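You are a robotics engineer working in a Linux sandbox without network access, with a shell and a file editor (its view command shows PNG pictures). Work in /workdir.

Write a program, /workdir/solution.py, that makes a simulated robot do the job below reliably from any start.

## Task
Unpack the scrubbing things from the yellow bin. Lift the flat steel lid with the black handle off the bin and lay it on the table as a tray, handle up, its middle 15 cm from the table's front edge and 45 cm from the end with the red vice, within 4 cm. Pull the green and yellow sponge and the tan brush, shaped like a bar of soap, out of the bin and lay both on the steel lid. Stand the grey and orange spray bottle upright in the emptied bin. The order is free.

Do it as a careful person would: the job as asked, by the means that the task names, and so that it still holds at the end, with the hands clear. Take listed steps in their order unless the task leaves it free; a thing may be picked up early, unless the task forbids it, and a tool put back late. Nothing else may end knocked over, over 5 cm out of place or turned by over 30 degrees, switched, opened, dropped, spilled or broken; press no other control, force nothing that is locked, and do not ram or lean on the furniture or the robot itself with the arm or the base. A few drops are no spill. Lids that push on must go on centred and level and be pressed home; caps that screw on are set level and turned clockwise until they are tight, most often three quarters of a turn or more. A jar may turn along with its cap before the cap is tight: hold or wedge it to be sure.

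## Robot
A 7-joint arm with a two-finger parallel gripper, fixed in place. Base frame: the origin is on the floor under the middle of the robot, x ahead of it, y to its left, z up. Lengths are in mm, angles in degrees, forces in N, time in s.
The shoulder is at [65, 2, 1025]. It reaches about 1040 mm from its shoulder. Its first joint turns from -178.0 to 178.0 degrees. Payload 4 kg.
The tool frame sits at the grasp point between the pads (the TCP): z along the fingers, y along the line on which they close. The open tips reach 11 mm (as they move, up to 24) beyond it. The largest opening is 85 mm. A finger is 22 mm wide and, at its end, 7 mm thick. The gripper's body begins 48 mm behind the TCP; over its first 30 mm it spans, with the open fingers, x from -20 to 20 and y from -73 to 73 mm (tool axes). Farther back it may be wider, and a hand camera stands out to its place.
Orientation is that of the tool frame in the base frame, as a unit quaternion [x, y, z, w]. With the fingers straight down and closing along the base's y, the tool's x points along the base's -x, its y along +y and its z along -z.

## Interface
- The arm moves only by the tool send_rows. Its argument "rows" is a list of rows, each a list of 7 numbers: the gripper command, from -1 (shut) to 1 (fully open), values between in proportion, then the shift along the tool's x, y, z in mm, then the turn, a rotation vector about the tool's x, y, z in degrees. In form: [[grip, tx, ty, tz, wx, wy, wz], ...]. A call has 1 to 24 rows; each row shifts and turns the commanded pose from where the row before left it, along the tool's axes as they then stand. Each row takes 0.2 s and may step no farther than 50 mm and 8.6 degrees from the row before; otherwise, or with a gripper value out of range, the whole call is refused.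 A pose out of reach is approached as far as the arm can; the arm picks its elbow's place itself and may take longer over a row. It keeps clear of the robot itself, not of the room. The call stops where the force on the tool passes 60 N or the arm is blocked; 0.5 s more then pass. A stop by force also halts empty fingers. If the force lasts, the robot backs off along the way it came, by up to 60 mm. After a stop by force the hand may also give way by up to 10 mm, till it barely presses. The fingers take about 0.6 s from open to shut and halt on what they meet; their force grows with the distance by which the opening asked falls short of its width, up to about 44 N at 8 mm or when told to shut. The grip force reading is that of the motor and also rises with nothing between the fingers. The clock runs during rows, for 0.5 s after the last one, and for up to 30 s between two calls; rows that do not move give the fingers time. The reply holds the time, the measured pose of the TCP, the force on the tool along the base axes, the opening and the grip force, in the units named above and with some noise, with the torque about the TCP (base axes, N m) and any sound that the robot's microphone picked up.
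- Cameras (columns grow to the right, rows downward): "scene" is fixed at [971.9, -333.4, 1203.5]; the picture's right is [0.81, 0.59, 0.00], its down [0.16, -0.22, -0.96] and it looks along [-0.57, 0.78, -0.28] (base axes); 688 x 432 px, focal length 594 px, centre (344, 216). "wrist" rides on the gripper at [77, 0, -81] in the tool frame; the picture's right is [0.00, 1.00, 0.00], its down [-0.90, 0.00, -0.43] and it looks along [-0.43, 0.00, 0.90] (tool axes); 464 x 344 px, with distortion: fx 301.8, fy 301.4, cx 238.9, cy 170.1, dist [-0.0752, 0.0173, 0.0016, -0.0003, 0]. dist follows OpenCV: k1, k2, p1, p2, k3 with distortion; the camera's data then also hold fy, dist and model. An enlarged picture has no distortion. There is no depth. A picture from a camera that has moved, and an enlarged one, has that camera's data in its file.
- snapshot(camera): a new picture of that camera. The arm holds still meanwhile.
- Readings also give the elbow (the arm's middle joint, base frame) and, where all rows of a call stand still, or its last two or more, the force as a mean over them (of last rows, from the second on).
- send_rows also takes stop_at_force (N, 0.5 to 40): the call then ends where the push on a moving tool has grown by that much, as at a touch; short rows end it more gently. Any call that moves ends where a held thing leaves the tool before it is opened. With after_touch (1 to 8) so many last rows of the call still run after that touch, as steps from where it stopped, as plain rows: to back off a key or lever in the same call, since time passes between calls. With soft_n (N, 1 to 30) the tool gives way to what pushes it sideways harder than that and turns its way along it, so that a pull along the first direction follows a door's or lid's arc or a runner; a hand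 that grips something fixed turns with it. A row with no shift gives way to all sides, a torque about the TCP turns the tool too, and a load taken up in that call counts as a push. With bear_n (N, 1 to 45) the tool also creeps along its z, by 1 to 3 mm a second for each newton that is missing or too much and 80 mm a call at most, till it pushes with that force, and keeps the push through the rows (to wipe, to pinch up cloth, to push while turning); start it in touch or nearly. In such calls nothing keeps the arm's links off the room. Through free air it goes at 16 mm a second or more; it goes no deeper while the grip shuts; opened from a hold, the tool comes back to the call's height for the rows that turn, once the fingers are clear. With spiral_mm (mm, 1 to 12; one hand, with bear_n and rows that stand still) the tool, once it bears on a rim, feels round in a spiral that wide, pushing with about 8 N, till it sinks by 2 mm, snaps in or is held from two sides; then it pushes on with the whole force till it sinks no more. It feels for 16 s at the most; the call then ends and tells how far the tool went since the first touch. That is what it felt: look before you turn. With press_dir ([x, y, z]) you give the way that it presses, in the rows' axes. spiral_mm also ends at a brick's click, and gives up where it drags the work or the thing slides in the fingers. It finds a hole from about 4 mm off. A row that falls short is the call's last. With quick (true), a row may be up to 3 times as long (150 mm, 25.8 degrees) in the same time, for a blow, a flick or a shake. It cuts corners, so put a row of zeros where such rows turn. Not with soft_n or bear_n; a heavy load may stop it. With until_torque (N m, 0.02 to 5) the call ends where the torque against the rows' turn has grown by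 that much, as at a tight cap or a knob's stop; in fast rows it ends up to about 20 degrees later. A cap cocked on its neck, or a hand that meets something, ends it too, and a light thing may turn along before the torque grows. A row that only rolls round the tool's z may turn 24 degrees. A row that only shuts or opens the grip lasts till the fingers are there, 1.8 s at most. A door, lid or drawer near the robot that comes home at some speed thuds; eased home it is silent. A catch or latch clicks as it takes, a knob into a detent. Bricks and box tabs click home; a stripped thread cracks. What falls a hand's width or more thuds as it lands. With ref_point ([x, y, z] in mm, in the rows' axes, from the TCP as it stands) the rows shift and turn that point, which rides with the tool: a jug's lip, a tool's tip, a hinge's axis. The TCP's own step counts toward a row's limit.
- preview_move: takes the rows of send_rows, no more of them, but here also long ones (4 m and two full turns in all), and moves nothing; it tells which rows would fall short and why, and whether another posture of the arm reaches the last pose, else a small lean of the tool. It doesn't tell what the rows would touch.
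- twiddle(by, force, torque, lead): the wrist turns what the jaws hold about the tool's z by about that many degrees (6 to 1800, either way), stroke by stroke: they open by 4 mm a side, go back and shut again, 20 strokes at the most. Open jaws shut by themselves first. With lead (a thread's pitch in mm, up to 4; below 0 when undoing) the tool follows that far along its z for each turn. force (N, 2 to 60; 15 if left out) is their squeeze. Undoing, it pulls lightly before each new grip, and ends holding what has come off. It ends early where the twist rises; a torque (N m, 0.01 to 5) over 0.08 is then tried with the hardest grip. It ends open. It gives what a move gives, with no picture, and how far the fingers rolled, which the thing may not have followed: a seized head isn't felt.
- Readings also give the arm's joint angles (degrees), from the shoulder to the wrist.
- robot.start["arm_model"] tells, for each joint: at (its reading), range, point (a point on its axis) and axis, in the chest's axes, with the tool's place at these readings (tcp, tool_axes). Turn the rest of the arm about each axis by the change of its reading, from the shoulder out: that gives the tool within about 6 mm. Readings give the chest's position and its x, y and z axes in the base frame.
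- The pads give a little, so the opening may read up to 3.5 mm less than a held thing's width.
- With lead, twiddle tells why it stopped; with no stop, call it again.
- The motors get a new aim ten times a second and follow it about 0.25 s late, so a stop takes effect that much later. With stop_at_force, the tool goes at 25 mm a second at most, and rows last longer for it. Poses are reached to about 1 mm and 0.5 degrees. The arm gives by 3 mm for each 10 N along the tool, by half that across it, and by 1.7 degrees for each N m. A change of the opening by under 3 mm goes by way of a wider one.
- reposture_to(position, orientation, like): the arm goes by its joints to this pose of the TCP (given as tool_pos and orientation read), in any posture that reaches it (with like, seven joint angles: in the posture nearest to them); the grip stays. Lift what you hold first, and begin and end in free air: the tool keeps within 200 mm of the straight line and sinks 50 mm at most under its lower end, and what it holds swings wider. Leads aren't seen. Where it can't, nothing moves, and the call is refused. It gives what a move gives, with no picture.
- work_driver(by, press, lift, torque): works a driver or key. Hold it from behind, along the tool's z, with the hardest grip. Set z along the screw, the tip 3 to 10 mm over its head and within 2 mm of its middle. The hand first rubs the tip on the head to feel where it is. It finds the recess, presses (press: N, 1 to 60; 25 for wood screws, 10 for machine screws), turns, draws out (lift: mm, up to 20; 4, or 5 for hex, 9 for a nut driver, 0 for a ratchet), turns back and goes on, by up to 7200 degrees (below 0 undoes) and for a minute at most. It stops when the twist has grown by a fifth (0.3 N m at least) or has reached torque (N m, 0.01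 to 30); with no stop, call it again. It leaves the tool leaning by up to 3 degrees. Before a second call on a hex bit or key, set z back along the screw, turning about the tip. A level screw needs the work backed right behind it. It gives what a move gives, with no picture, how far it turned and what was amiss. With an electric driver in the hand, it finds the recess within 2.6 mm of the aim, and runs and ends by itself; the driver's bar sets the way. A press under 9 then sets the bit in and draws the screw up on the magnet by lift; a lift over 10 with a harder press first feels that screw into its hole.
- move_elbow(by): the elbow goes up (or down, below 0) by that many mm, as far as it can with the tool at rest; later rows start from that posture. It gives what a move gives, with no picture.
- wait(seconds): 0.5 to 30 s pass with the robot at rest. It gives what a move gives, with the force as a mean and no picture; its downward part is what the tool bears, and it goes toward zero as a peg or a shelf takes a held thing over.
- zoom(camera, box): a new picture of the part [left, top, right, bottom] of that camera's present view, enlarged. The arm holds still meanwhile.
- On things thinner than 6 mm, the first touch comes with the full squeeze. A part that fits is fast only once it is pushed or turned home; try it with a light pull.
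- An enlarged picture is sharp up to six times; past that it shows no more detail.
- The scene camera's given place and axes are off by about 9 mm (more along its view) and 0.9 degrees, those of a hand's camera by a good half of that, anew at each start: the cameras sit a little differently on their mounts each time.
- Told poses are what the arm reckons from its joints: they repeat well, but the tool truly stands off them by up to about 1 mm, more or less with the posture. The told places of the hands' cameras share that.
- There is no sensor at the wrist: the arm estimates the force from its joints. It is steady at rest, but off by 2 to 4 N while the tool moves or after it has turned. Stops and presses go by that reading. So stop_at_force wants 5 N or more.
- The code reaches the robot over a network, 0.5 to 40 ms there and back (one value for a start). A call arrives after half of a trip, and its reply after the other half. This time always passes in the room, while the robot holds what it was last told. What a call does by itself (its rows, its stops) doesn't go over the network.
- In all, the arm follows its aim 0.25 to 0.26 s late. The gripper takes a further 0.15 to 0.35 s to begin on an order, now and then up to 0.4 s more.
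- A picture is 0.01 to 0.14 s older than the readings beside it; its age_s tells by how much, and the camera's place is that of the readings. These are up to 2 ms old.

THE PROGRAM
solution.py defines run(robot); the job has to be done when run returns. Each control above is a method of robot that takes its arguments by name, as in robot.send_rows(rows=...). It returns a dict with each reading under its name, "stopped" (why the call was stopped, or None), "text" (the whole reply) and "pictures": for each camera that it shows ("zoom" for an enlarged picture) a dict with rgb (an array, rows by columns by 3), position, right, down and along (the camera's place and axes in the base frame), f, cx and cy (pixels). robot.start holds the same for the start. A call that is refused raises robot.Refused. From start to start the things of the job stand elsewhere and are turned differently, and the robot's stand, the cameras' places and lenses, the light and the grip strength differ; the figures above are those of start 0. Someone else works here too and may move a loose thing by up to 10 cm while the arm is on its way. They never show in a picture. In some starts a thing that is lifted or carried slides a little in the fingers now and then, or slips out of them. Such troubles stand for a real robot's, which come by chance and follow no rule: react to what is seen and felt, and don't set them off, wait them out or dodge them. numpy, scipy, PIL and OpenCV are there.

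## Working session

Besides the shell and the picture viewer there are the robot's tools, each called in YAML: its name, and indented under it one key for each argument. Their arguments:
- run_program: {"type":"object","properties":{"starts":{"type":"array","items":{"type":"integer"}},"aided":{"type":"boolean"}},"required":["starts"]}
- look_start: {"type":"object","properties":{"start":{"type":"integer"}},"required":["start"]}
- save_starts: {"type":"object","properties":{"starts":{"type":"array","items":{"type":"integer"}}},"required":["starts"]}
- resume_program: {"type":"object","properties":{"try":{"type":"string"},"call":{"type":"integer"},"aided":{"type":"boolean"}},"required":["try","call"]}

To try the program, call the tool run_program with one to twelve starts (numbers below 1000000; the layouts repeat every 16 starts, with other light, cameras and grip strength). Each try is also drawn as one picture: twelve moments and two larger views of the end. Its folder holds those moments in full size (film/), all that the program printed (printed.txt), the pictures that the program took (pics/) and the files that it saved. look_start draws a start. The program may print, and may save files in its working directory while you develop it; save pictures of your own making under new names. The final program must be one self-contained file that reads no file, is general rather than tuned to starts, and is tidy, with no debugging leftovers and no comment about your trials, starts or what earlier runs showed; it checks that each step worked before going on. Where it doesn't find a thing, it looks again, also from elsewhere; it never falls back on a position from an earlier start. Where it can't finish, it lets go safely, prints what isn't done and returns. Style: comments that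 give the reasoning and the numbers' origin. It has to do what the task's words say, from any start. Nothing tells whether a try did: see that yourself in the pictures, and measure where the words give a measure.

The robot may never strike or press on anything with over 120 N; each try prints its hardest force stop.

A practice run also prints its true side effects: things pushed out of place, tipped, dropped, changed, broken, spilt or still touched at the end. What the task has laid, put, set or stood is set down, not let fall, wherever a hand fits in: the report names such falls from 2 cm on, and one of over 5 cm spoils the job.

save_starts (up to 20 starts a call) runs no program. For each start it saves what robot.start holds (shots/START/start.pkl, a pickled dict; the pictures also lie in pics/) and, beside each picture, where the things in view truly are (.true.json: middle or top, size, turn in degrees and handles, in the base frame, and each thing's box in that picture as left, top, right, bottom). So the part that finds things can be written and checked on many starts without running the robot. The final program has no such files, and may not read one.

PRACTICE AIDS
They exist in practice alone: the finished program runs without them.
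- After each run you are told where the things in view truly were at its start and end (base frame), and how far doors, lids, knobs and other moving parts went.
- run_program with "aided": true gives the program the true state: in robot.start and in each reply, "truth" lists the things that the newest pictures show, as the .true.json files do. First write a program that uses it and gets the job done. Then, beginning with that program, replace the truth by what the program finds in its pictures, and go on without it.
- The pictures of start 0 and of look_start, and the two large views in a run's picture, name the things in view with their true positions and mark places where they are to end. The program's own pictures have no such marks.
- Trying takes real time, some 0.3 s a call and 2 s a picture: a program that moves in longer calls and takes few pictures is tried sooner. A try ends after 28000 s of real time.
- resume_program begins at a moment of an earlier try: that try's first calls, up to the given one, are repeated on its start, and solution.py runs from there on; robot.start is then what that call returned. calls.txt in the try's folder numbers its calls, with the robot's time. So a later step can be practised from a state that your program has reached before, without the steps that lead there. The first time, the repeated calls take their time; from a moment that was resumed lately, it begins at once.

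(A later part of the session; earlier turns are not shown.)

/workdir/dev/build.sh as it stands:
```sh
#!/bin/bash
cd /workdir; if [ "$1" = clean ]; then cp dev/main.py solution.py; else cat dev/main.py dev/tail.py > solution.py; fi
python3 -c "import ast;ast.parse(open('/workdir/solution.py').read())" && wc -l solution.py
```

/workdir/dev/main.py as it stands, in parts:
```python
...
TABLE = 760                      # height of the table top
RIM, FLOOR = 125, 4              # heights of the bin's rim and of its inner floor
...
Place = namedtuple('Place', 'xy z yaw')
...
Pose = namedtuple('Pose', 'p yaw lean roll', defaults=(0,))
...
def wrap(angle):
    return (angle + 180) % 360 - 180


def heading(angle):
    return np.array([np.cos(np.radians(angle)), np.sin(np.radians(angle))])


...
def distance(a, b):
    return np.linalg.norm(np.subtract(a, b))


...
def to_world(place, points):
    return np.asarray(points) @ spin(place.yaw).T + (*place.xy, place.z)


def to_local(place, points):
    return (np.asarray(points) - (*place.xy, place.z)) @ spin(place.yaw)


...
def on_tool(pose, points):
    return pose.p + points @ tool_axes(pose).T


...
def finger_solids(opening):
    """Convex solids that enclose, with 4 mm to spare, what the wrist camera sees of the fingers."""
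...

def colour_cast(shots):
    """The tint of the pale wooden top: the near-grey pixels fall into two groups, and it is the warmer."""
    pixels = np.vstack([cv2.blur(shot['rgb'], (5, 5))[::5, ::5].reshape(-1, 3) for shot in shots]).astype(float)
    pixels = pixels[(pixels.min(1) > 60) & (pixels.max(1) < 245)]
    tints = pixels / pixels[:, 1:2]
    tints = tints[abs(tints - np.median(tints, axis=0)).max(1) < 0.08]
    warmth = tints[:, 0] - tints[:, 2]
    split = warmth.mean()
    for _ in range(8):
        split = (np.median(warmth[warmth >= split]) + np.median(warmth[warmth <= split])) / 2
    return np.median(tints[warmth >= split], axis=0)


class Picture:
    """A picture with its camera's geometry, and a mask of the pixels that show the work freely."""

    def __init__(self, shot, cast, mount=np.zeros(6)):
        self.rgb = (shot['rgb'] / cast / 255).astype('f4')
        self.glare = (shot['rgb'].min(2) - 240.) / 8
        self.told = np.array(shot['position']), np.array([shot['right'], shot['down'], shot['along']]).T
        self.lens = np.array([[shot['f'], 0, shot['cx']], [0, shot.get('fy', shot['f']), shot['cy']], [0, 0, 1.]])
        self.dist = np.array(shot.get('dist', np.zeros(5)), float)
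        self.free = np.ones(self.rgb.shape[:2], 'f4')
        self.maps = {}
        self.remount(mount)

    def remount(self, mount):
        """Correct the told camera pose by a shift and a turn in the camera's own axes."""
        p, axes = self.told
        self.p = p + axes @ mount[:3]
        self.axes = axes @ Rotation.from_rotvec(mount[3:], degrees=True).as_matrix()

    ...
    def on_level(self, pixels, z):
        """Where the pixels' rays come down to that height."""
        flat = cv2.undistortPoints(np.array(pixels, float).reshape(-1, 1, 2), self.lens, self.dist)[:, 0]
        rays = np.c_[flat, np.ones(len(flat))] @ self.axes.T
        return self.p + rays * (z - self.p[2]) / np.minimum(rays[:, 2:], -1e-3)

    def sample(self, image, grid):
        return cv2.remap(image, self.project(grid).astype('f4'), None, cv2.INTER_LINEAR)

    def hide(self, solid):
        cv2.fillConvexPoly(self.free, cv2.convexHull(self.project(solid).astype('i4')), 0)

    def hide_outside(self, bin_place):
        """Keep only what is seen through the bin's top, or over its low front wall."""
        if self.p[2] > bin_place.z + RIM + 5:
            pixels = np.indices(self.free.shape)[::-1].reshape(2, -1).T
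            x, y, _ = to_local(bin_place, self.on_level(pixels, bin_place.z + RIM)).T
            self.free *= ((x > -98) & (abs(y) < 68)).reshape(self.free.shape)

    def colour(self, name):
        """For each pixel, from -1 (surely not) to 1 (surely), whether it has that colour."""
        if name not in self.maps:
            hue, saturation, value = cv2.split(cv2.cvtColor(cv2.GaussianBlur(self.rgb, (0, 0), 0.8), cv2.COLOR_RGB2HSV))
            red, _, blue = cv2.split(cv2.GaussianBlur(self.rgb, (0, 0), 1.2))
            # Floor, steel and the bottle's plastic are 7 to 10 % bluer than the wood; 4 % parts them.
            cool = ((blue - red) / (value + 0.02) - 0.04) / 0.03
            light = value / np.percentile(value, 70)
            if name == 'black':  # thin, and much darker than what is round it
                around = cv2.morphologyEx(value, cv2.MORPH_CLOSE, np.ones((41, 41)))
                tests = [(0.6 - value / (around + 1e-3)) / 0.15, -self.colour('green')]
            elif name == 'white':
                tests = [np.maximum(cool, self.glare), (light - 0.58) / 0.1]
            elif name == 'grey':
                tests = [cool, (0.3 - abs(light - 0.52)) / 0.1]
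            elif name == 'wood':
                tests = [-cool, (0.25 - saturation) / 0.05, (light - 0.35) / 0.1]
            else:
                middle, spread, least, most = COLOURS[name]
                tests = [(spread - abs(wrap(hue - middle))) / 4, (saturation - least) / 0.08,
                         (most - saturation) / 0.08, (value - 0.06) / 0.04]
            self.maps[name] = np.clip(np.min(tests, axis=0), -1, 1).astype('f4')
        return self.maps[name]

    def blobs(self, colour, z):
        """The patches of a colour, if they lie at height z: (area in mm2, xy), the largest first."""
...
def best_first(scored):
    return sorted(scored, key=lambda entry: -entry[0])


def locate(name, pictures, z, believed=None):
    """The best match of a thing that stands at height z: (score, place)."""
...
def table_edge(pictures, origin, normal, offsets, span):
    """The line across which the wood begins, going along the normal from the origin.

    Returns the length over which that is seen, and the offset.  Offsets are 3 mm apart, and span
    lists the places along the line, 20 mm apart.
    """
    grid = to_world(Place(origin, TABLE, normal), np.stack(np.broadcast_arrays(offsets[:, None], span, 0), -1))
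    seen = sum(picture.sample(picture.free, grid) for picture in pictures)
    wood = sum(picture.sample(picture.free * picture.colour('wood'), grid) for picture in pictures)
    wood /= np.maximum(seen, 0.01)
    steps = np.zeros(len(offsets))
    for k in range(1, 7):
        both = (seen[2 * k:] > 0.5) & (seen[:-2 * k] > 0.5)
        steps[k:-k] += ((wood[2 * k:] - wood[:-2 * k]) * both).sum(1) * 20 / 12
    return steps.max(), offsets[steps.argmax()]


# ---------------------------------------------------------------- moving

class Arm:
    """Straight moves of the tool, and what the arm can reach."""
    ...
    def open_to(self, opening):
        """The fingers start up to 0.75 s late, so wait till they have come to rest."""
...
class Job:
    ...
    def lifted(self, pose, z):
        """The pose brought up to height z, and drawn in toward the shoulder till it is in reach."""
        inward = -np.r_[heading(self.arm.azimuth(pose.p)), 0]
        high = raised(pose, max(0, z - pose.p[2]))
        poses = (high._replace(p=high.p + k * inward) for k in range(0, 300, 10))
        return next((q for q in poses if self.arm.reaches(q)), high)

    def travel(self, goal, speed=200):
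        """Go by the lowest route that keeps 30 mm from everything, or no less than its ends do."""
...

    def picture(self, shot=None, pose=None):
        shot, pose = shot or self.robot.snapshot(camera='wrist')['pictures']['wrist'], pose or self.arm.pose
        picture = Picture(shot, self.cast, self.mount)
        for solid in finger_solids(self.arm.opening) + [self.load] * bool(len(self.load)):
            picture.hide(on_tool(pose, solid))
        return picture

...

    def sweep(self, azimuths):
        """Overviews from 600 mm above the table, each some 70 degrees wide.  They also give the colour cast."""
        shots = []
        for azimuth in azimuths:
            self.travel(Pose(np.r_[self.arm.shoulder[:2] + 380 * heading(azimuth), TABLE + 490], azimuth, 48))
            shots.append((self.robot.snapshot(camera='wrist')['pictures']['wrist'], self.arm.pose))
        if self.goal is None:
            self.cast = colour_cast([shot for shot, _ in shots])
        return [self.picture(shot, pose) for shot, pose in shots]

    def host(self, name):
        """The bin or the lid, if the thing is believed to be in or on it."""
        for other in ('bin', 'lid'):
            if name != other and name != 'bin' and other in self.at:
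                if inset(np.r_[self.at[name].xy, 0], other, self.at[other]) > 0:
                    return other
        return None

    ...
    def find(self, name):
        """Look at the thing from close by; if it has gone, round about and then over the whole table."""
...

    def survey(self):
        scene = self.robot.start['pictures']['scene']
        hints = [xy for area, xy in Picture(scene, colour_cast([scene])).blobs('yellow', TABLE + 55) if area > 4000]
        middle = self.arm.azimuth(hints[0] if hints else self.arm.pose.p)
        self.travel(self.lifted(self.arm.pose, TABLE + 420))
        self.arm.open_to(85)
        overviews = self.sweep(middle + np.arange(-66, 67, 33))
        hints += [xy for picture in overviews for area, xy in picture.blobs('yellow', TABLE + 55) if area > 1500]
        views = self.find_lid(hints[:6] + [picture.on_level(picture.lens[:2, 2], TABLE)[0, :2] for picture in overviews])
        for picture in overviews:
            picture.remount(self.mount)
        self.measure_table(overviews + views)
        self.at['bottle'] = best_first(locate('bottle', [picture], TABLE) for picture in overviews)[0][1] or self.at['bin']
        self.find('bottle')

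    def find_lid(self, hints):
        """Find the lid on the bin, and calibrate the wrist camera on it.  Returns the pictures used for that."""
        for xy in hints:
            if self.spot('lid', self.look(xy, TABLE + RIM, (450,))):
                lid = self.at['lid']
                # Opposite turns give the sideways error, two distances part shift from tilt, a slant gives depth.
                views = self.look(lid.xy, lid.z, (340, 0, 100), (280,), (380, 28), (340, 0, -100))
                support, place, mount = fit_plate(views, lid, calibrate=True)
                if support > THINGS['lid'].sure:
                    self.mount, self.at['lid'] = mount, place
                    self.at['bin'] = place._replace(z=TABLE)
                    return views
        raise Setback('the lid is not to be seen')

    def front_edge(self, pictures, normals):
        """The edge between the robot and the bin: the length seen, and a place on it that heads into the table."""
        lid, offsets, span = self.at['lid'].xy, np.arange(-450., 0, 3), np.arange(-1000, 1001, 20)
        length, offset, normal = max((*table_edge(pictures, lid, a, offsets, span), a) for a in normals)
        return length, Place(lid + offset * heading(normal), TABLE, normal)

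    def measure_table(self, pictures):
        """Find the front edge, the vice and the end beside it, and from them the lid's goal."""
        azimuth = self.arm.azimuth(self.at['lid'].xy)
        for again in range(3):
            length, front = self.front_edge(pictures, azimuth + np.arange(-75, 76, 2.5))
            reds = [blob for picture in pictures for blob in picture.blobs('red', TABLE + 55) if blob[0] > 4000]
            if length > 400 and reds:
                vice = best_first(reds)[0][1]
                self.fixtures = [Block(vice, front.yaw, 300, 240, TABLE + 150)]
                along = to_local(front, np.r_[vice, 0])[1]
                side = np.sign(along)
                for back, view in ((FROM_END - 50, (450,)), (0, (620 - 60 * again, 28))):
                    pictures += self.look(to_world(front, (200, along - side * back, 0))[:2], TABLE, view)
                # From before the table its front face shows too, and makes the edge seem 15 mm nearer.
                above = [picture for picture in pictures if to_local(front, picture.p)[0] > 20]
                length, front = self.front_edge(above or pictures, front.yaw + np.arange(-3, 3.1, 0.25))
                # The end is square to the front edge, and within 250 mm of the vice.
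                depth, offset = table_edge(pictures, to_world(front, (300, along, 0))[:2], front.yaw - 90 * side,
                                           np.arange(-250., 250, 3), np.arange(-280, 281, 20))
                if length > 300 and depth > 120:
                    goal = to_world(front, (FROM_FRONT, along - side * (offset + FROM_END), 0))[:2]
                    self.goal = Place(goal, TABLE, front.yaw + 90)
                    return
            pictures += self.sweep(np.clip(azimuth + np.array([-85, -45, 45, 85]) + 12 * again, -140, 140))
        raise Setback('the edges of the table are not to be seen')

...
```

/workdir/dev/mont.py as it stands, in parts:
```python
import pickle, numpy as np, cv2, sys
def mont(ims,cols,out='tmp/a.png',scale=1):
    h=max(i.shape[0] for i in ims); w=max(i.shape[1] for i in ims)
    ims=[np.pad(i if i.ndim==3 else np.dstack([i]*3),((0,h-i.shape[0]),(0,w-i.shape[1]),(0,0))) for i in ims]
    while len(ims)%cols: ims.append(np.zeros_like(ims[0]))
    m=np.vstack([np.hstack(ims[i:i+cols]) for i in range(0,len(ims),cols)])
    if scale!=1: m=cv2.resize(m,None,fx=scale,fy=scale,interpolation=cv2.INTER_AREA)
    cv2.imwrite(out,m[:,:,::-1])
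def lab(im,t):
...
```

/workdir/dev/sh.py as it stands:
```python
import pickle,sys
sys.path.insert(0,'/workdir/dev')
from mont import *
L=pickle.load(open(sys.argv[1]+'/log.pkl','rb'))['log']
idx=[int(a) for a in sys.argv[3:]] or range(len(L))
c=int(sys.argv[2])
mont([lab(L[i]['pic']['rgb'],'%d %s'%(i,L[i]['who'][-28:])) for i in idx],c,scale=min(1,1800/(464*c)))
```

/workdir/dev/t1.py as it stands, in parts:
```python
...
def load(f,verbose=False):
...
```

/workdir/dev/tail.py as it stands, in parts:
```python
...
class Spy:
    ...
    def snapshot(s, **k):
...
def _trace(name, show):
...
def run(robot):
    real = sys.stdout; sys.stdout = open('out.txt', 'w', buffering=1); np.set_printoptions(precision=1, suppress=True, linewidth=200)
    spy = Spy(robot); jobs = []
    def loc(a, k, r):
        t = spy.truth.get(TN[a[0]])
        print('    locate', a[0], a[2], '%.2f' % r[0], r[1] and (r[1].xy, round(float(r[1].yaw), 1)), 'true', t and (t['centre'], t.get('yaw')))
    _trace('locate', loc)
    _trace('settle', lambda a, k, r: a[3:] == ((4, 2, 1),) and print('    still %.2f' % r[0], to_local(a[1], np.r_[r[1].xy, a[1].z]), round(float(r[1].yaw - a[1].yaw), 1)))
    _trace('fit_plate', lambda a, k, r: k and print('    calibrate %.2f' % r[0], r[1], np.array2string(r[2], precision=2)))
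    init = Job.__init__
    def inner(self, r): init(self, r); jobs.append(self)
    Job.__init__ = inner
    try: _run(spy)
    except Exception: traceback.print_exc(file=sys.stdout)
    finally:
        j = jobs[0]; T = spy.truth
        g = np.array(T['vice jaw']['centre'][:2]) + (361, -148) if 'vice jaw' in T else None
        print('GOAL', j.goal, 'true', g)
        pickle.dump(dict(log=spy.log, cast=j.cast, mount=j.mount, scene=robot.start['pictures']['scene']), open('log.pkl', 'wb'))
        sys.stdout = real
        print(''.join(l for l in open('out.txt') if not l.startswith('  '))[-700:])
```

View /workdir/tmp/a.png

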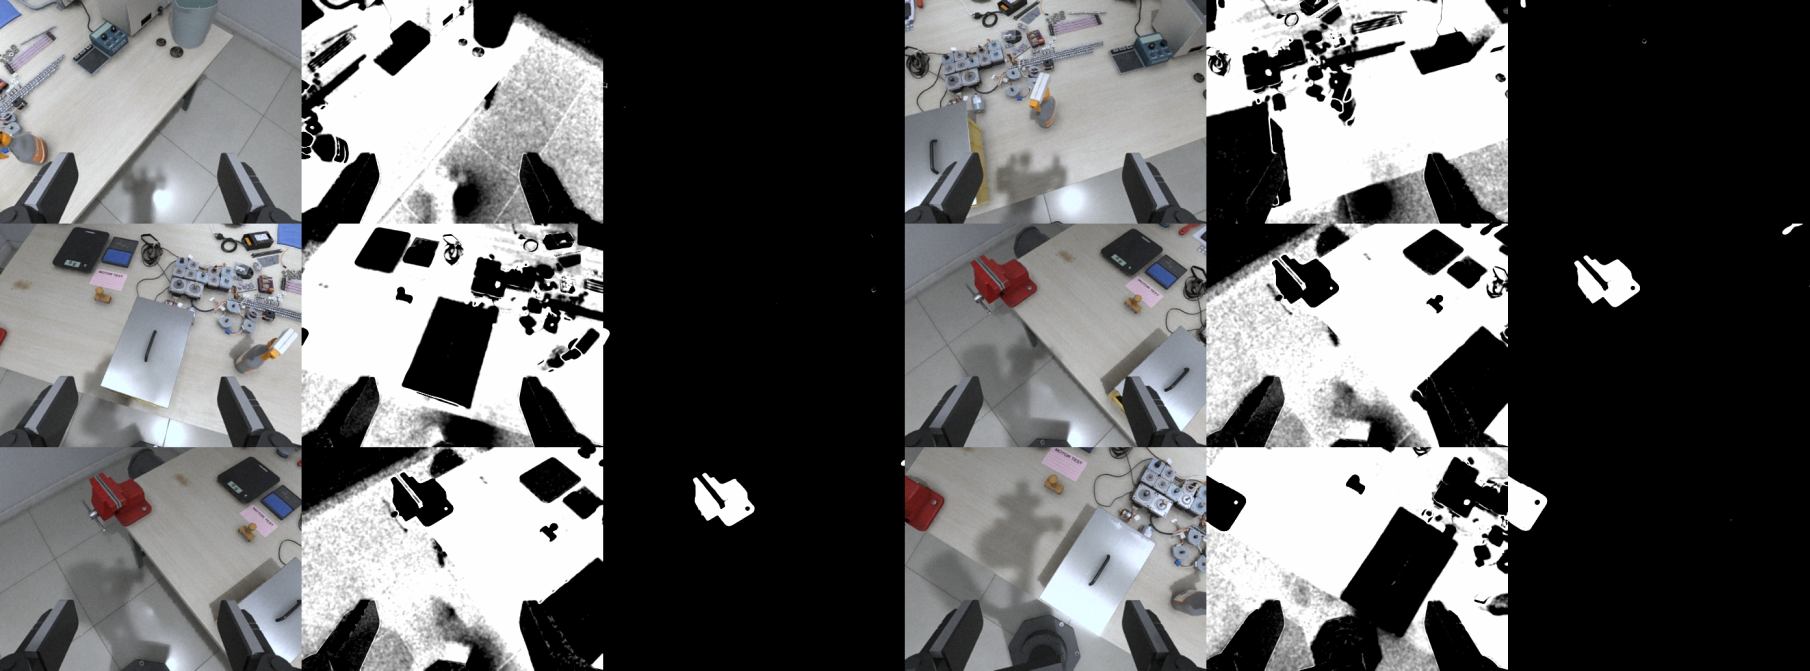

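```bash
cd /workdir && cat > tmp/t2.py <<'E'
import sys,pickle,glob; sys.path.insert(0,'dev')
from main import *
import matplotlib; matplotlib.use('agg'); import matplotlib.pyplot as plt
E
python3 tmp/t2.py; cat > tmp/t2.py <<'E'
import sys,pickle,glob; sys.path.insert(0,'dev')
from main import *
np.set_printoptions(precision=3,suppress=True,linewidth=220)
for r in sorted(glob.glob('runs/012*')):
    D=pickle.load(open(r+'/log.pkl','rb')); L=D['log']
    T=L[-1]['truth']; g=np.array(T['vice jaw']['centre'][:2])+(361,-148)
    wood=[];floor=[];allp=[]
    for l in L[:5]:
        p=Picture(l['pic'],np.ones(3),D['mount']); rgb=cv2.blur(l['pic']['rgb'],(5,5))[::5,::5].reshape(-1,3).astype(float)
        px=np.indices(p.free.shape)[::-1][:,::5,::5].reshape(2,-1).T
        q=to_local(Place(g,760,45),p.on_level(px,760)); ok=(rgb.min(1)>60)&(rgb.max(1)<245)
        wood.append(rgb[ok&(q[:,0]>-135)&(q[:,0]<-50)&(q[:,1]<250)&(q[:,1]>-1100)]); floor.append(rgb[ok&(q[:,0]<-180)&(q[:,0]>-300)&(q[:,1]<250)&(q[:,1]>-1100)]); allp.append(rgb[ok])
    print(r,D['cast'])
    for n,a in (('wood',wood),('floor',floor),('all',allp)):
        a=np.vstack(a); t=a/a[:,1:2]; w=np.log(t[:,0]/t[:,2])
        print('  ',n,np.median(t,0),np.median(a[:,1]),np.percentile(w,[10,25,50,75,90]), np.histogram(w,np.arange(-.2,.42,.02))[0]//30)
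E
python3 tmp/t2.py; python3 dev/sh.py runs/012_start8 4 24 25 26 29 30 31 
```

```text
runs/012_start0 [0.988 1.    0.962]
   wood [0.984 1.    0.964] 172.0 [-0.043  0.013  0.02   0.034  0.068] [ 0  0  0  0  4  1  1  0  0  0 32 27  6  0  0  0  0  0  0  0  0  0  0  0  0  0  0  0  0  0]
   floor [0.966 1.    0.986] 131.0 [-0.06  -0.032 -0.022 -0.012  0.011] [ 0  0  0  0  3  0  5  9 39 30 14  3  0  0  0  0  0  0  0  0  0  0  0  0  0  0  0  0  0  0]
   all [0.97  1.    0.983] 142.0 [-0.085 -0.032 -0.015  0.022  0.038] [  1   2   7   8  27  64  38  47 186 169 124 171  54   5   3   1   0   1   0   0   0   0   0   0   0   0   0   0   0   0]Traceback (most recent call last):
  File "/workdir/tmp/t2.py", line 3, in <module>
    import matplotlib; matplotlib.use('agg'); import matplotlib.pyplot as plt
    ^^^^^^^^^^^^^^^^^
ModuleNotFoundError: No module named 'matplotlib'
Traceback (most recent call last):
  File "/workdir/tmp/t2.py", line 6, in <module>
    T=L[-1]['truth']; g=np.array(T['vice jaw']['centre'][:2])+(361,-148)
                                 ~^^^^^^^^^^^^
KeyError: 'vice jaw'
```

View /workdir/tmp/a.png

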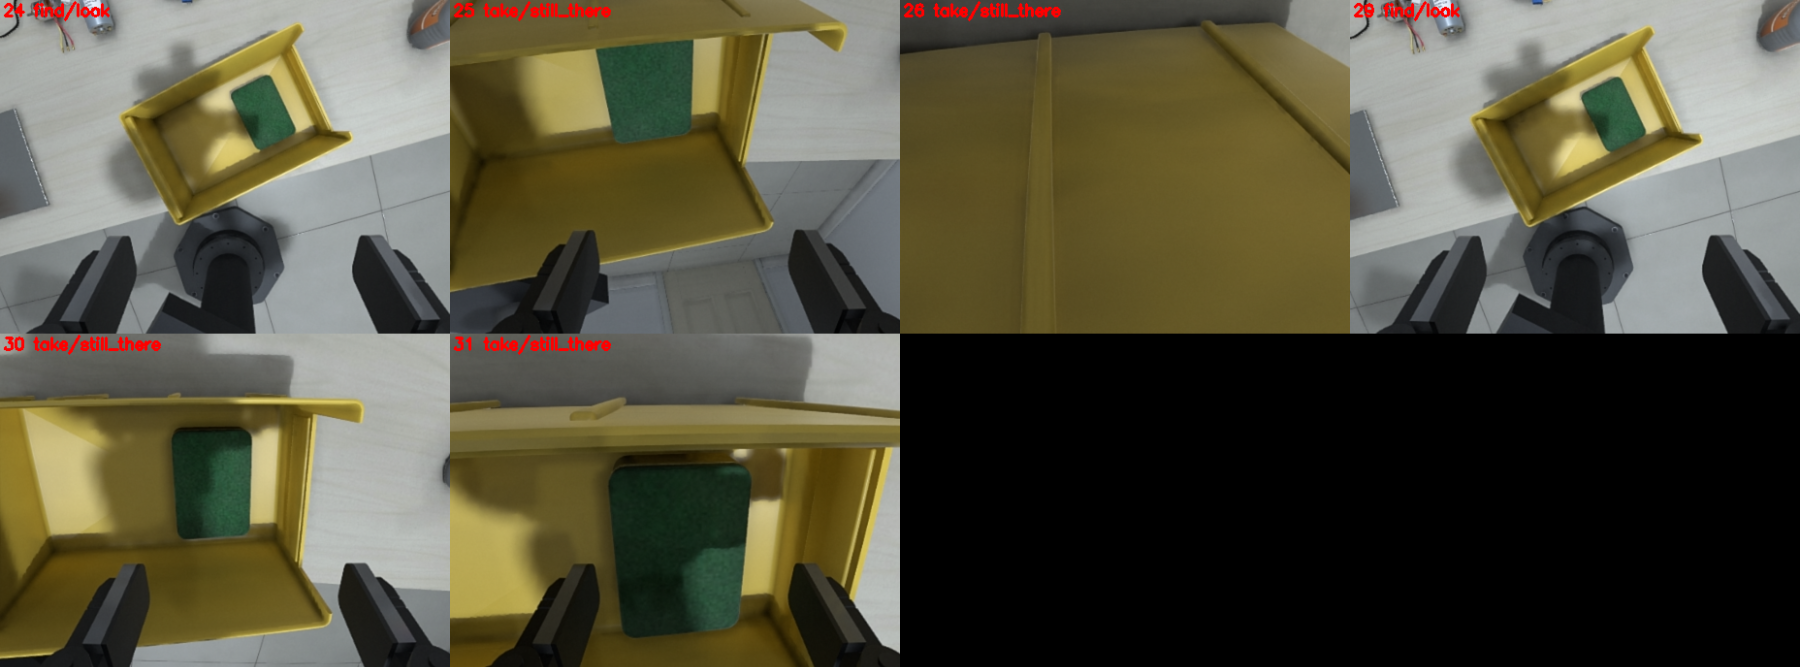

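```bash
cd /workdir && cat > tmp/ed1.py <<'E'
import re
s=open('dev/main.py').read()
def rep(a,b,n=1):
    global s
    assert s.count(a)==n,(a,s.count(a)); s=s.replace(a,b)
i=s.index('def colour_cast(shots):'); j=s.index('class Picture:')
s=s[:i]+'''def tint(pixels):
    """The tint of the warmer half of the near-grey pixels.  On the table that is the pale wood."""
    pixels = pixels.reshape(-1, 3).astype(float)
    pixels = pixels[(pixels.min(1) > 50) & (pixels.max(1) < 245)]
    tints = pixels / pixels[:, 1:2]
    tints = tints[abs(tints - np.median(tints, axis=0)).max(1) < 0.1]
    warmth = tints[:, 0] - tints[:, 2]
    return np.median(tints[warmth >= np.percentile(warmth, 40)], axis=0)


'''+s[j:]
rep('''        self.rgb = (shot['rgb'] / cast / 255).astype('f4')
        self.glare = (shot['rgb'].min(2) - 240.) / 8
''','''        self.raw = shot['rgb']
''')
rep('''        self.free = np.ones(self.rgb.shape[:2], 'f4')
        self.maps = {}
        self.remount(mount)
''','''        self.free = np.ones(self.raw.shape[:2], 'f4')
        self.balance(cast)
        self.remount(mount)

    def balance(self, cast):
        self.rgb, self.maps = (self.raw / cast / 255).astype('f4'), {}
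''')
rep("np.maximum(cool, self.glare)","np.maximum(cool, (self.raw.min(2) - 240.) / 8)")
rep('''            # Floor, steel and the bottle's plastic are 7 to 10 % bluer than the wood; 4 % parts them.
            cool = ((blue - red) / (value + 0.02) - 0.04) / 0.03
''','''            # The floor is 4 to 7 % bluer than the wood, steel and the bottle's plastic 7 to 10 %.
            cool = ((blue - red) / (value + 0.02) - 0.04) / 0.03
''')
rep("tests = [-cool, (0.25","tests = [-cool - 0.4, (0.25")
rep('''        """Keep only what is seen through the bin's top, or over its low front wall."""
        if self.p[2] > bin_place.z + RIM + 5:
            pixels = np.indices(self.free.shape)[::-1].reshape(2, -1).T
            x, y, _ = to_local(bin_place, self.on_level(pixels, bin_place.z + RIM)).T
            self.free *= ((x > -98) & (abs(y) < 68)).reshape(self.free.shape)
''','''        """Keep only what is seen through the bin's top or over its low front wall, or from within it."""
        pixels = np.indices(self.free.shape)[::-1].reshape(2, -1).T
        x, y, _ = to_local(bin_place, self.on_level(pixels, min(self.p[2], bin_place.z + RIM))).T
        self.free *= ((x > -98) & (abs(y) < 68)).reshape(self.free.shape)
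''')
i=s.index('    def sweep(self, azimuths):'); j=s.index('    def host(self, name):')
s=s[:i]+'''    def sweep(self, azimuths):
        """Overviews from 600 mm above the table, each some 70 degrees wide.  The arm cannot fold back past 90."""
        pictures = []
        for azimuth in np.unique(np.clip(azimuths, -88, 88)):
            self.travel(Pose(np.r_[self.arm.shoulder[:2] + 380 * heading(azimuth), TABLE + 490], azimuth, 48))
            pictures.append(self.picture())
        return pictures

'''+s[j:]
rep('''    def picture(self, shot=None, pose=None):
        shot, pose = shot or self.robot.snapshot(camera='wrist')['pictures']['wrist'], pose or self.arm.pose
        picture = Picture(shot, self.cast, self.mount)
        for solid in finger_solids(self.arm.opening) + [self.load] * bool(len(self.load)):
            picture.hide(on_tool(pose, solid))
''','''    def picture(self):
        picture = Picture(self.robot.snapshot(camera='wrist')['pictures']['wrist'], self.cast, self.mount)
        for solid in finger_solids(self.arm.opening) + [self.load] * bool(len(self.load)):
            picture.hide(on_tool(self.arm.pose, solid))
''')
i=s.index('    def survey(self):'); j=s.index('    def find_lid(self, hints):')
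s=s[:i]+'''    def survey(self):
        """Find the bin with its lid, the table's edges and the bottle, and tune the wrist camera."""
        scene = self.robot.start['pictures']['scene']
        hints = [xy for area, xy in Picture(scene, tint(scene['rgb'])).blobs('yellow', TABLE + 55) if area > 4000]
        self.travel(self.lifted(self.arm.pose, TABLE + 420))
        self.arm.open_to(85)
        overviews = self.sweep(self.arm.azimuth(hints[0] if hints else self.arm.pose.p) + np.arange(-66, 67, 33))
        self.cast = tint(np.array([picture.raw for picture in overviews]))
        for picture in overviews:
            picture.balance(self.cast)
            hints += [xy for area, xy in picture.blobs('yellow', TABLE + 55) if area > 1500]
        middles = [picture.on_level(picture.lens[:2, 2], TABLE)[0, :2] for picture in overviews]
        views = overviews + self.find_lid(hints[:6] + middles)
        # Left and right of the bin, as the robot sees it, there is mostly bare wood.
        beside = np.array([[(x, side * y, 0) for x in range(-50, 150, 8)] for side in (-1, 1) for y in range(170, 450, 8)])
        beside = to_world(self.at['bin']._replace(yaw=self.arm.azimuth(self.at['bin'].xy)), beside)
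        self.cast = tint(np.array([picture.sample(cv2.blur(picture.raw, (5, 5)), beside) for picture in views]))
        for picture in views:
            picture.balance(self.cast)
            picture.remount(self.mount)
        self.measure_table(views)
        _, bottle = best_first(locate('bottle', [picture], TABLE) for picture in overviews)[0]
        self.at['bottle'] = bottle or self.at['bin']
        self.find('bottle')

'''+s[j:]
rep("self.sweep(np.clip(azimuth + np.array([-85, -45, 45, 85]) + 12 * again, -140, 140))","self.sweep(azimuth + np.array([-85, -45, 45, 85]) + 12 * again)")
open('dev/main.py','w').write(s)
t=open('dev/tail.py').read()
t=t.replace("    init = Job.__init__\n","""    _move = Arm.move
    def move(self, goal, *a, **k):
        r = _move(self, goal, *a, **k); q = self.pose
        if not r and (distance(goal.p, q.p) > 5 or abs(wrap(np.subtract(goal[1:], q[1:]))).max() > 2.5): print('SHORT', goal.p, np.array(goal[1:]), q.p, np.array(q[1:]), self.state['text'][:300].replace('\\n', ' '))
        return r
    Arm.move = move
    _te = table_edge
    _trace('table_edge', lambda a, k, r: len(a[4]) < 40 and print('    end edge', r))
    _fe = Job.front_edge
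    def fe(self, *a):
        r = _fe(self, *a); print('    front edge', r); return r
    Job.front_edge = fe
    init = Job.__init__
""")
t=t.replace("if 'vice jaw' in T else None","if 'vice jaw' in T else np.array(T['table front strip']['centre'][:2]) + (-290, 318) if 'table front strip' in T else None")
t=t.replace("print('GOAL', j.goal, 'true', g)","print('GOAL', j.goal and j.goal.xy, 'true', g)")
open('dev/tail.py','w').write(t)
E
python3 tmp/ed1.py && cat > tmp/t2.py <<'E'
import sys,pickle,glob; sys.path.insert(0,'dev')
from main import *
np.set_printoptions(precision=3,suppress=True,linewidth=220)
class R: start=pickle.load(open('shots/0/start.pkl','rb'))
for r in sorted(glob.glob('runs/012*')):
    D=pickle.load(open(r+'/log.pkl','rb')); L=D['log']
    T=L[-1]['truth']; g=np.array(T['vice jaw']['centre'][:2])+(361,-148) if 'vice jaw' in T else np.array(T['table front strip']['centre'][:2]) + (-290, 318)
    j=Job(R); lid=np.array(L[5]['truth']['bath lid']['centre'][:2]); j.at['lid']=j.at['bin']=Place(lid,760,0)
    views=[Picture(l['pic'],np.ones(3),D['mount']) for l in L[:5]+L[6:10]]
    for p in views: p.free[235:]=0
    c0=tint(np.array([p.raw for p in views[:5]]))
    beside = np.array([[(x, side * y, 0) for x in range(-50, 150, 8)] for side in (-1, 1) for y in range(170, 450, 8)])
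    beside = to_world(j.at['bin']._replace(yaw=j.arm.azimuth(lid)), beside)
    c1 = tint(np.array([picture.sample(cv2.blur(picture.raw, (5, 5)), beside) for picture in views]))
    out=[]
    for lo,hi in ((-135,-50),(-300,-180)):
        G=to_world(Place(g,760,45),np.array([[(x,y,0) for x in range(lo,hi,8)] for y in range(-900,250,10)]))
        a=np.array([p.sample(cv2.blur(p.raw,(5,5)),G) for p in views[:5]]).reshape(-1,3).astype(float); a=a[a.min(1)>60]
        out.append(np.median(a/a[:,1:2],0))
    for p in views: p.balance(c1)
    print(r,c0,c1,'wood',out[0],'floor',out[1],j.front_edge(views,j.arm.azimuth(lid)+np.arange(-75,76,2.5)))
E
python3 tmp/t2.py
```

```text
runs/012_start0 [0.982 1.    0.968] [0.989 1.    0.958] wood [0.984 1.    0.965] floor [0.966 1.    0.986] (np.float64(629.5400924682617), Place(xy=array([371.895, 314.946]), z=760, yaw=np.float64(45.278809378444734)))Traceback (most recent call last):
  File "/workdir/tmp/t2.py", line 7, in <module>
    T=L[-1]['truth']; g=np.array(T['vice jaw']['centre'][:2])+(361,-148) if 'vice jaw' in T else np.array(T['table front strip']['centre'][:2]) + (-290, 318)
                                                                                                          ~~~~~~~~~~~~~~~~~~~~~~^^^^^^^^^^
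KeyError: 'centre'
```

```bash
cd /workdir && sed -i "s/T\['table front strip'\]\['centre'\]/T['table front strip']['top']/" tmp/t2.py dev/tail.py && python3 tmp/t2.py
```

```text
runs/012_start0 [0.982 1.    0.968] [0.989 1.    0.958] wood [0.984 1.    0.965] floor [0.966 1.    0.986] (np.float64(629.5400924682617), Place(xy=array([371.895, 314.946]), z=760, yaw=np.float64(45.278809378444734)))
runs/012_start1 [1.091 1.    0.868] [1.097 1.    0.861] wood [1.088 1.    0.871] floor [1.072 1.    0.887] (np.float64(293.7390899658203), Place(xy=array([207.071, 360.626]), z=760, yaw=np.float64(43.52897830627671)))
runs/012_start4 [0.949 1.    0.989] [0.955 1.    0.979] wood [0.949 1.    0.989] floor [0.931 1.    1.012] (np.float64(440.42498779296875), Place(xy=array([394.368, 316.614]), z=760, yaw=np.float64(43.437775083157604)))
runs/012_start8 [0.978 1.    0.982] [0.983 1.    0.976] wood [0.978 1.    0.983] floor [0.957 1.    1.008] (np.float64(598.0681419372559), Place(xy=array([437.212, 201.828]), z=760, yaw=np.float64(43.52002078192228)))
```

```bash
cd /workdir && cat > tmp/ed.py <<'E'
s=open('/workdir/dev/main.py').read()
def rep(a,b,n=1):
    global s
    assert s.count(a)==n,(a,s.count(a)); s=s.replace(a,b)
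def cut(a,b,new):
    global s
    i=s.index(a); j=s.index(b,i); s=s[:i]+new+s[j:]
def save(): open('/workdir/dev/main.py','w').write(s)
E
cat > tmp/ed2.py <<'E'
exec(open('/workdir/tmp/ed.py').read())
cut('def tint(pixels):','class Picture:','''def tint(pixels):
    """The usual tint of those pixels that are neither dark nor washed out."""
    pixels = pixels.reshape(-1, 3).astype(float)
    pixels = pixels[(pixels.min(1) > 50) & (pixels.max(1) < 245)]
    return np.median(pixels / pixels[:, 1:2], axis=0)


''')
rep('''            # The floor is 4 to 7 % bluer than the wood, steel and the bottle's plastic 7 to 10 %.
            cool = ((blue - red) / (value + 0.02) - 0.04) / 0.03
''','''            # The bottle's plastic is 7 to 10 % bluer than the wood, the floor only 3 to 4 %.
            bluer = (blue - red) / (value + 0.02)
            cool = (bluer - 0.04) / 0.03
''')
rep("tests = [-cool - 0.4, (0.25","tests = [-bluer / 0.06, (0.25")
rep("        steps[k:-k] += ((wood[2 * k:] - wood[:-2 * k]) * both).sum(1) * 20 / 12\n",
    "        steps[k:-k] += (np.clip(2 * (wood[2 * k:] - wood[:-2 * k]), -1, 1) * both).sum(1) * 20 / 6\n")
save()
E
python3 tmp/ed2.py && cat >> tmp/t2.py <<'E'
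    ex=[Picture(l['pic'],c1,D['mount']) for l in L if 'measure_table/look' in l['who']]
    for p in ex: p.free[235:]=0
    P=views+ex; ln,front=j.front_edge(P,j.arm.azimuth(lid)+np.arange(-75,76,2.5))
    above=[p for p in P if to_local(front,p.p)[0]>20]
    ln,front=j.front_edge(above,front.yaw+np.arange(-3,3.1,.25))
    vice=best_first([b for p in P for b in p.blobs('red',815)])[0][1]; along=to_local(front,np.r_[vice,0])[1]
    d,off=table_edge(P,to_world(front,(300,along,0))[:2],front.yaw-90,np.arange(-250.,250,3),np.arange(-280,281,20))
    print('    ',len(above),ln,front.yaw,d,off,to_local(Place(g,0,45),to_world(front,(150,along-off-450,0)))[:2])
E
python3 tmp/t2.py
```

```text
runs/012_start0 [0.97  1.    0.983] [0.987 1.    0.962] wood [0.984 1.    0.965] floor [0.966 1.    0.986] (np.float64(1069.5662384033203), Place(xy=array([374.006, 317.077]), z=760, yaw=np.float64(45.278809378444734)))
     4 792.435676574707 45.278809378444734 407.45574951171875 -100.0 [-0.949 -2.69 ]
runs/012_start1 [1.081 1.    0.878] [1.093 1.    0.866] wood [1.088 1.    0.871] floor [1.072 1.    0.887] (np.float64(598.9223747253418), Place(xy=array([207.071, 360.626]), z=760, yaw=np.float64(43.52897830627671)))
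     3 335.01367378234863 43.02897830627671 438.97450256347656 -115.0 [105.823   1.616]
runs/012_start4 [0.936 1.    1.006] [0.953 1.    0.983] wood [0.949 1.    0.989] floor [0.931 1.    1.012] (np.float64(768.9486312866211), Place(xy=array([394.368, 316.614]), z=760, yaw=np.float64(43.437775083157604)))
     4 546.7244720458984 44.687775083157604 413.27613067626953 -106.0 [4.726 4.383]
runs/012_start8 [0.963 1.    1.   ] [0.981 1.    0.978] wood [0.978 1.    0.983] floor [0.957 1.    1.008] (np.float64(908.4435348510742), Place(xy=array([437.212, 201.828]), z=760, yaw=np.float64(43.52002078192228)))
     4 471.8223419189453 44.77002078192228 389.49433517456055 -103.0 [-1.984  0.849]
```

```bash
cd /workdir && cat > tmp/ed2.py <<'E'
exec(open('/workdir/tmp/ed.py').read())
cut('    def front_edge(self','    def measure_table','')
rep('''# ---------------------------------------------------------------- moving
''','''def front_edge(pictures, origin, normals, offsets):
    """The best such line of several headings: the length seen, and a place on it that heads into the table."""
    span = np.arange(-1000, 1001, 20)
    length, offset, normal = max((*table_edge(pictures, origin, a, offsets, span), a) for a in normals)
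    return length, Place(origin + offset * heading(normal), TABLE, normal)


# ---------------------------------------------------------------- moving
''')
rep('''        azimuth = self.arm.azimuth(self.at['lid'].xy)
        for again in range(3):
            length, front = self.front_edge(pictures, azimuth + np.arange(-75, 76, 2.5))
''','''        middle = self.at['bin'].xy
        azimuth = self.arm.azimuth(middle)
        for again in range(3):
            # The front edge runs between the robot and the bin.
            length, front = front_edge(pictures, middle, azimuth + np.arange(-75, 76, 2), np.arange(-450., -40, 3))
''')
rep('''                length, front = self.front_edge(above or pictures, front.yaw + np.arange(-3, 3.1, 0.25))
''','''                length, front = front_edge(above or pictures, front.xy, front.yaw + np.arange(-3, 3.1, 0.25),
                                           np.arange(-45., 55, 3))
''')
rep("if length > 400 and reds:","if length > 300 and reds:")
rep("if length > 300 and depth > 120:","if length > 200 and depth > 120:")
save()
t=open('/workdir/dev/tail.py').read()
i=t.index("    _fe = Job.front_edge"); j=t.index("    init = Job.__init__")
t=t[:i]+"    _trace('front_edge', lambda a, k, r: print('    front edge', r))\n"+t[j:]
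open('/workdir/dev/tail.py','w').write(t)
E
python3 tmp/ed2.py && dev/build.sh && cat > dev/sum.py <<'E'
import sys,re,glob,collections
for r in sorted(sum((glob.glob('runs/'+a+'*') for a in sys.argv[1:]),[])):
    try: T=open(r+'/out.txt').read().split('\n')
    except Exception: continue
    sc=collections.defaultdict(list)
    for l in T:
        m=re.match(r'    locate (\w+) \d+ ([\d.]+)',l)
        if m and m[1]=='bottle': sc['bottle'].append(m[2][1:])
        m=re.match(r'    (still|calibrate) (-?[\d.]+)',l)
        if m: sc[m[1]].append(m[2].replace('0.','.'))
        m=re.match(r'    (front edge|end edge) \(np.float64\((\d+)',l)
        if m: sc['edges'].append(m[2])
    print(r[5:],' | '.join(k+' '+' '.join(v) for k,v in sc.items()))
E
```

```text
1054 solution.py
```

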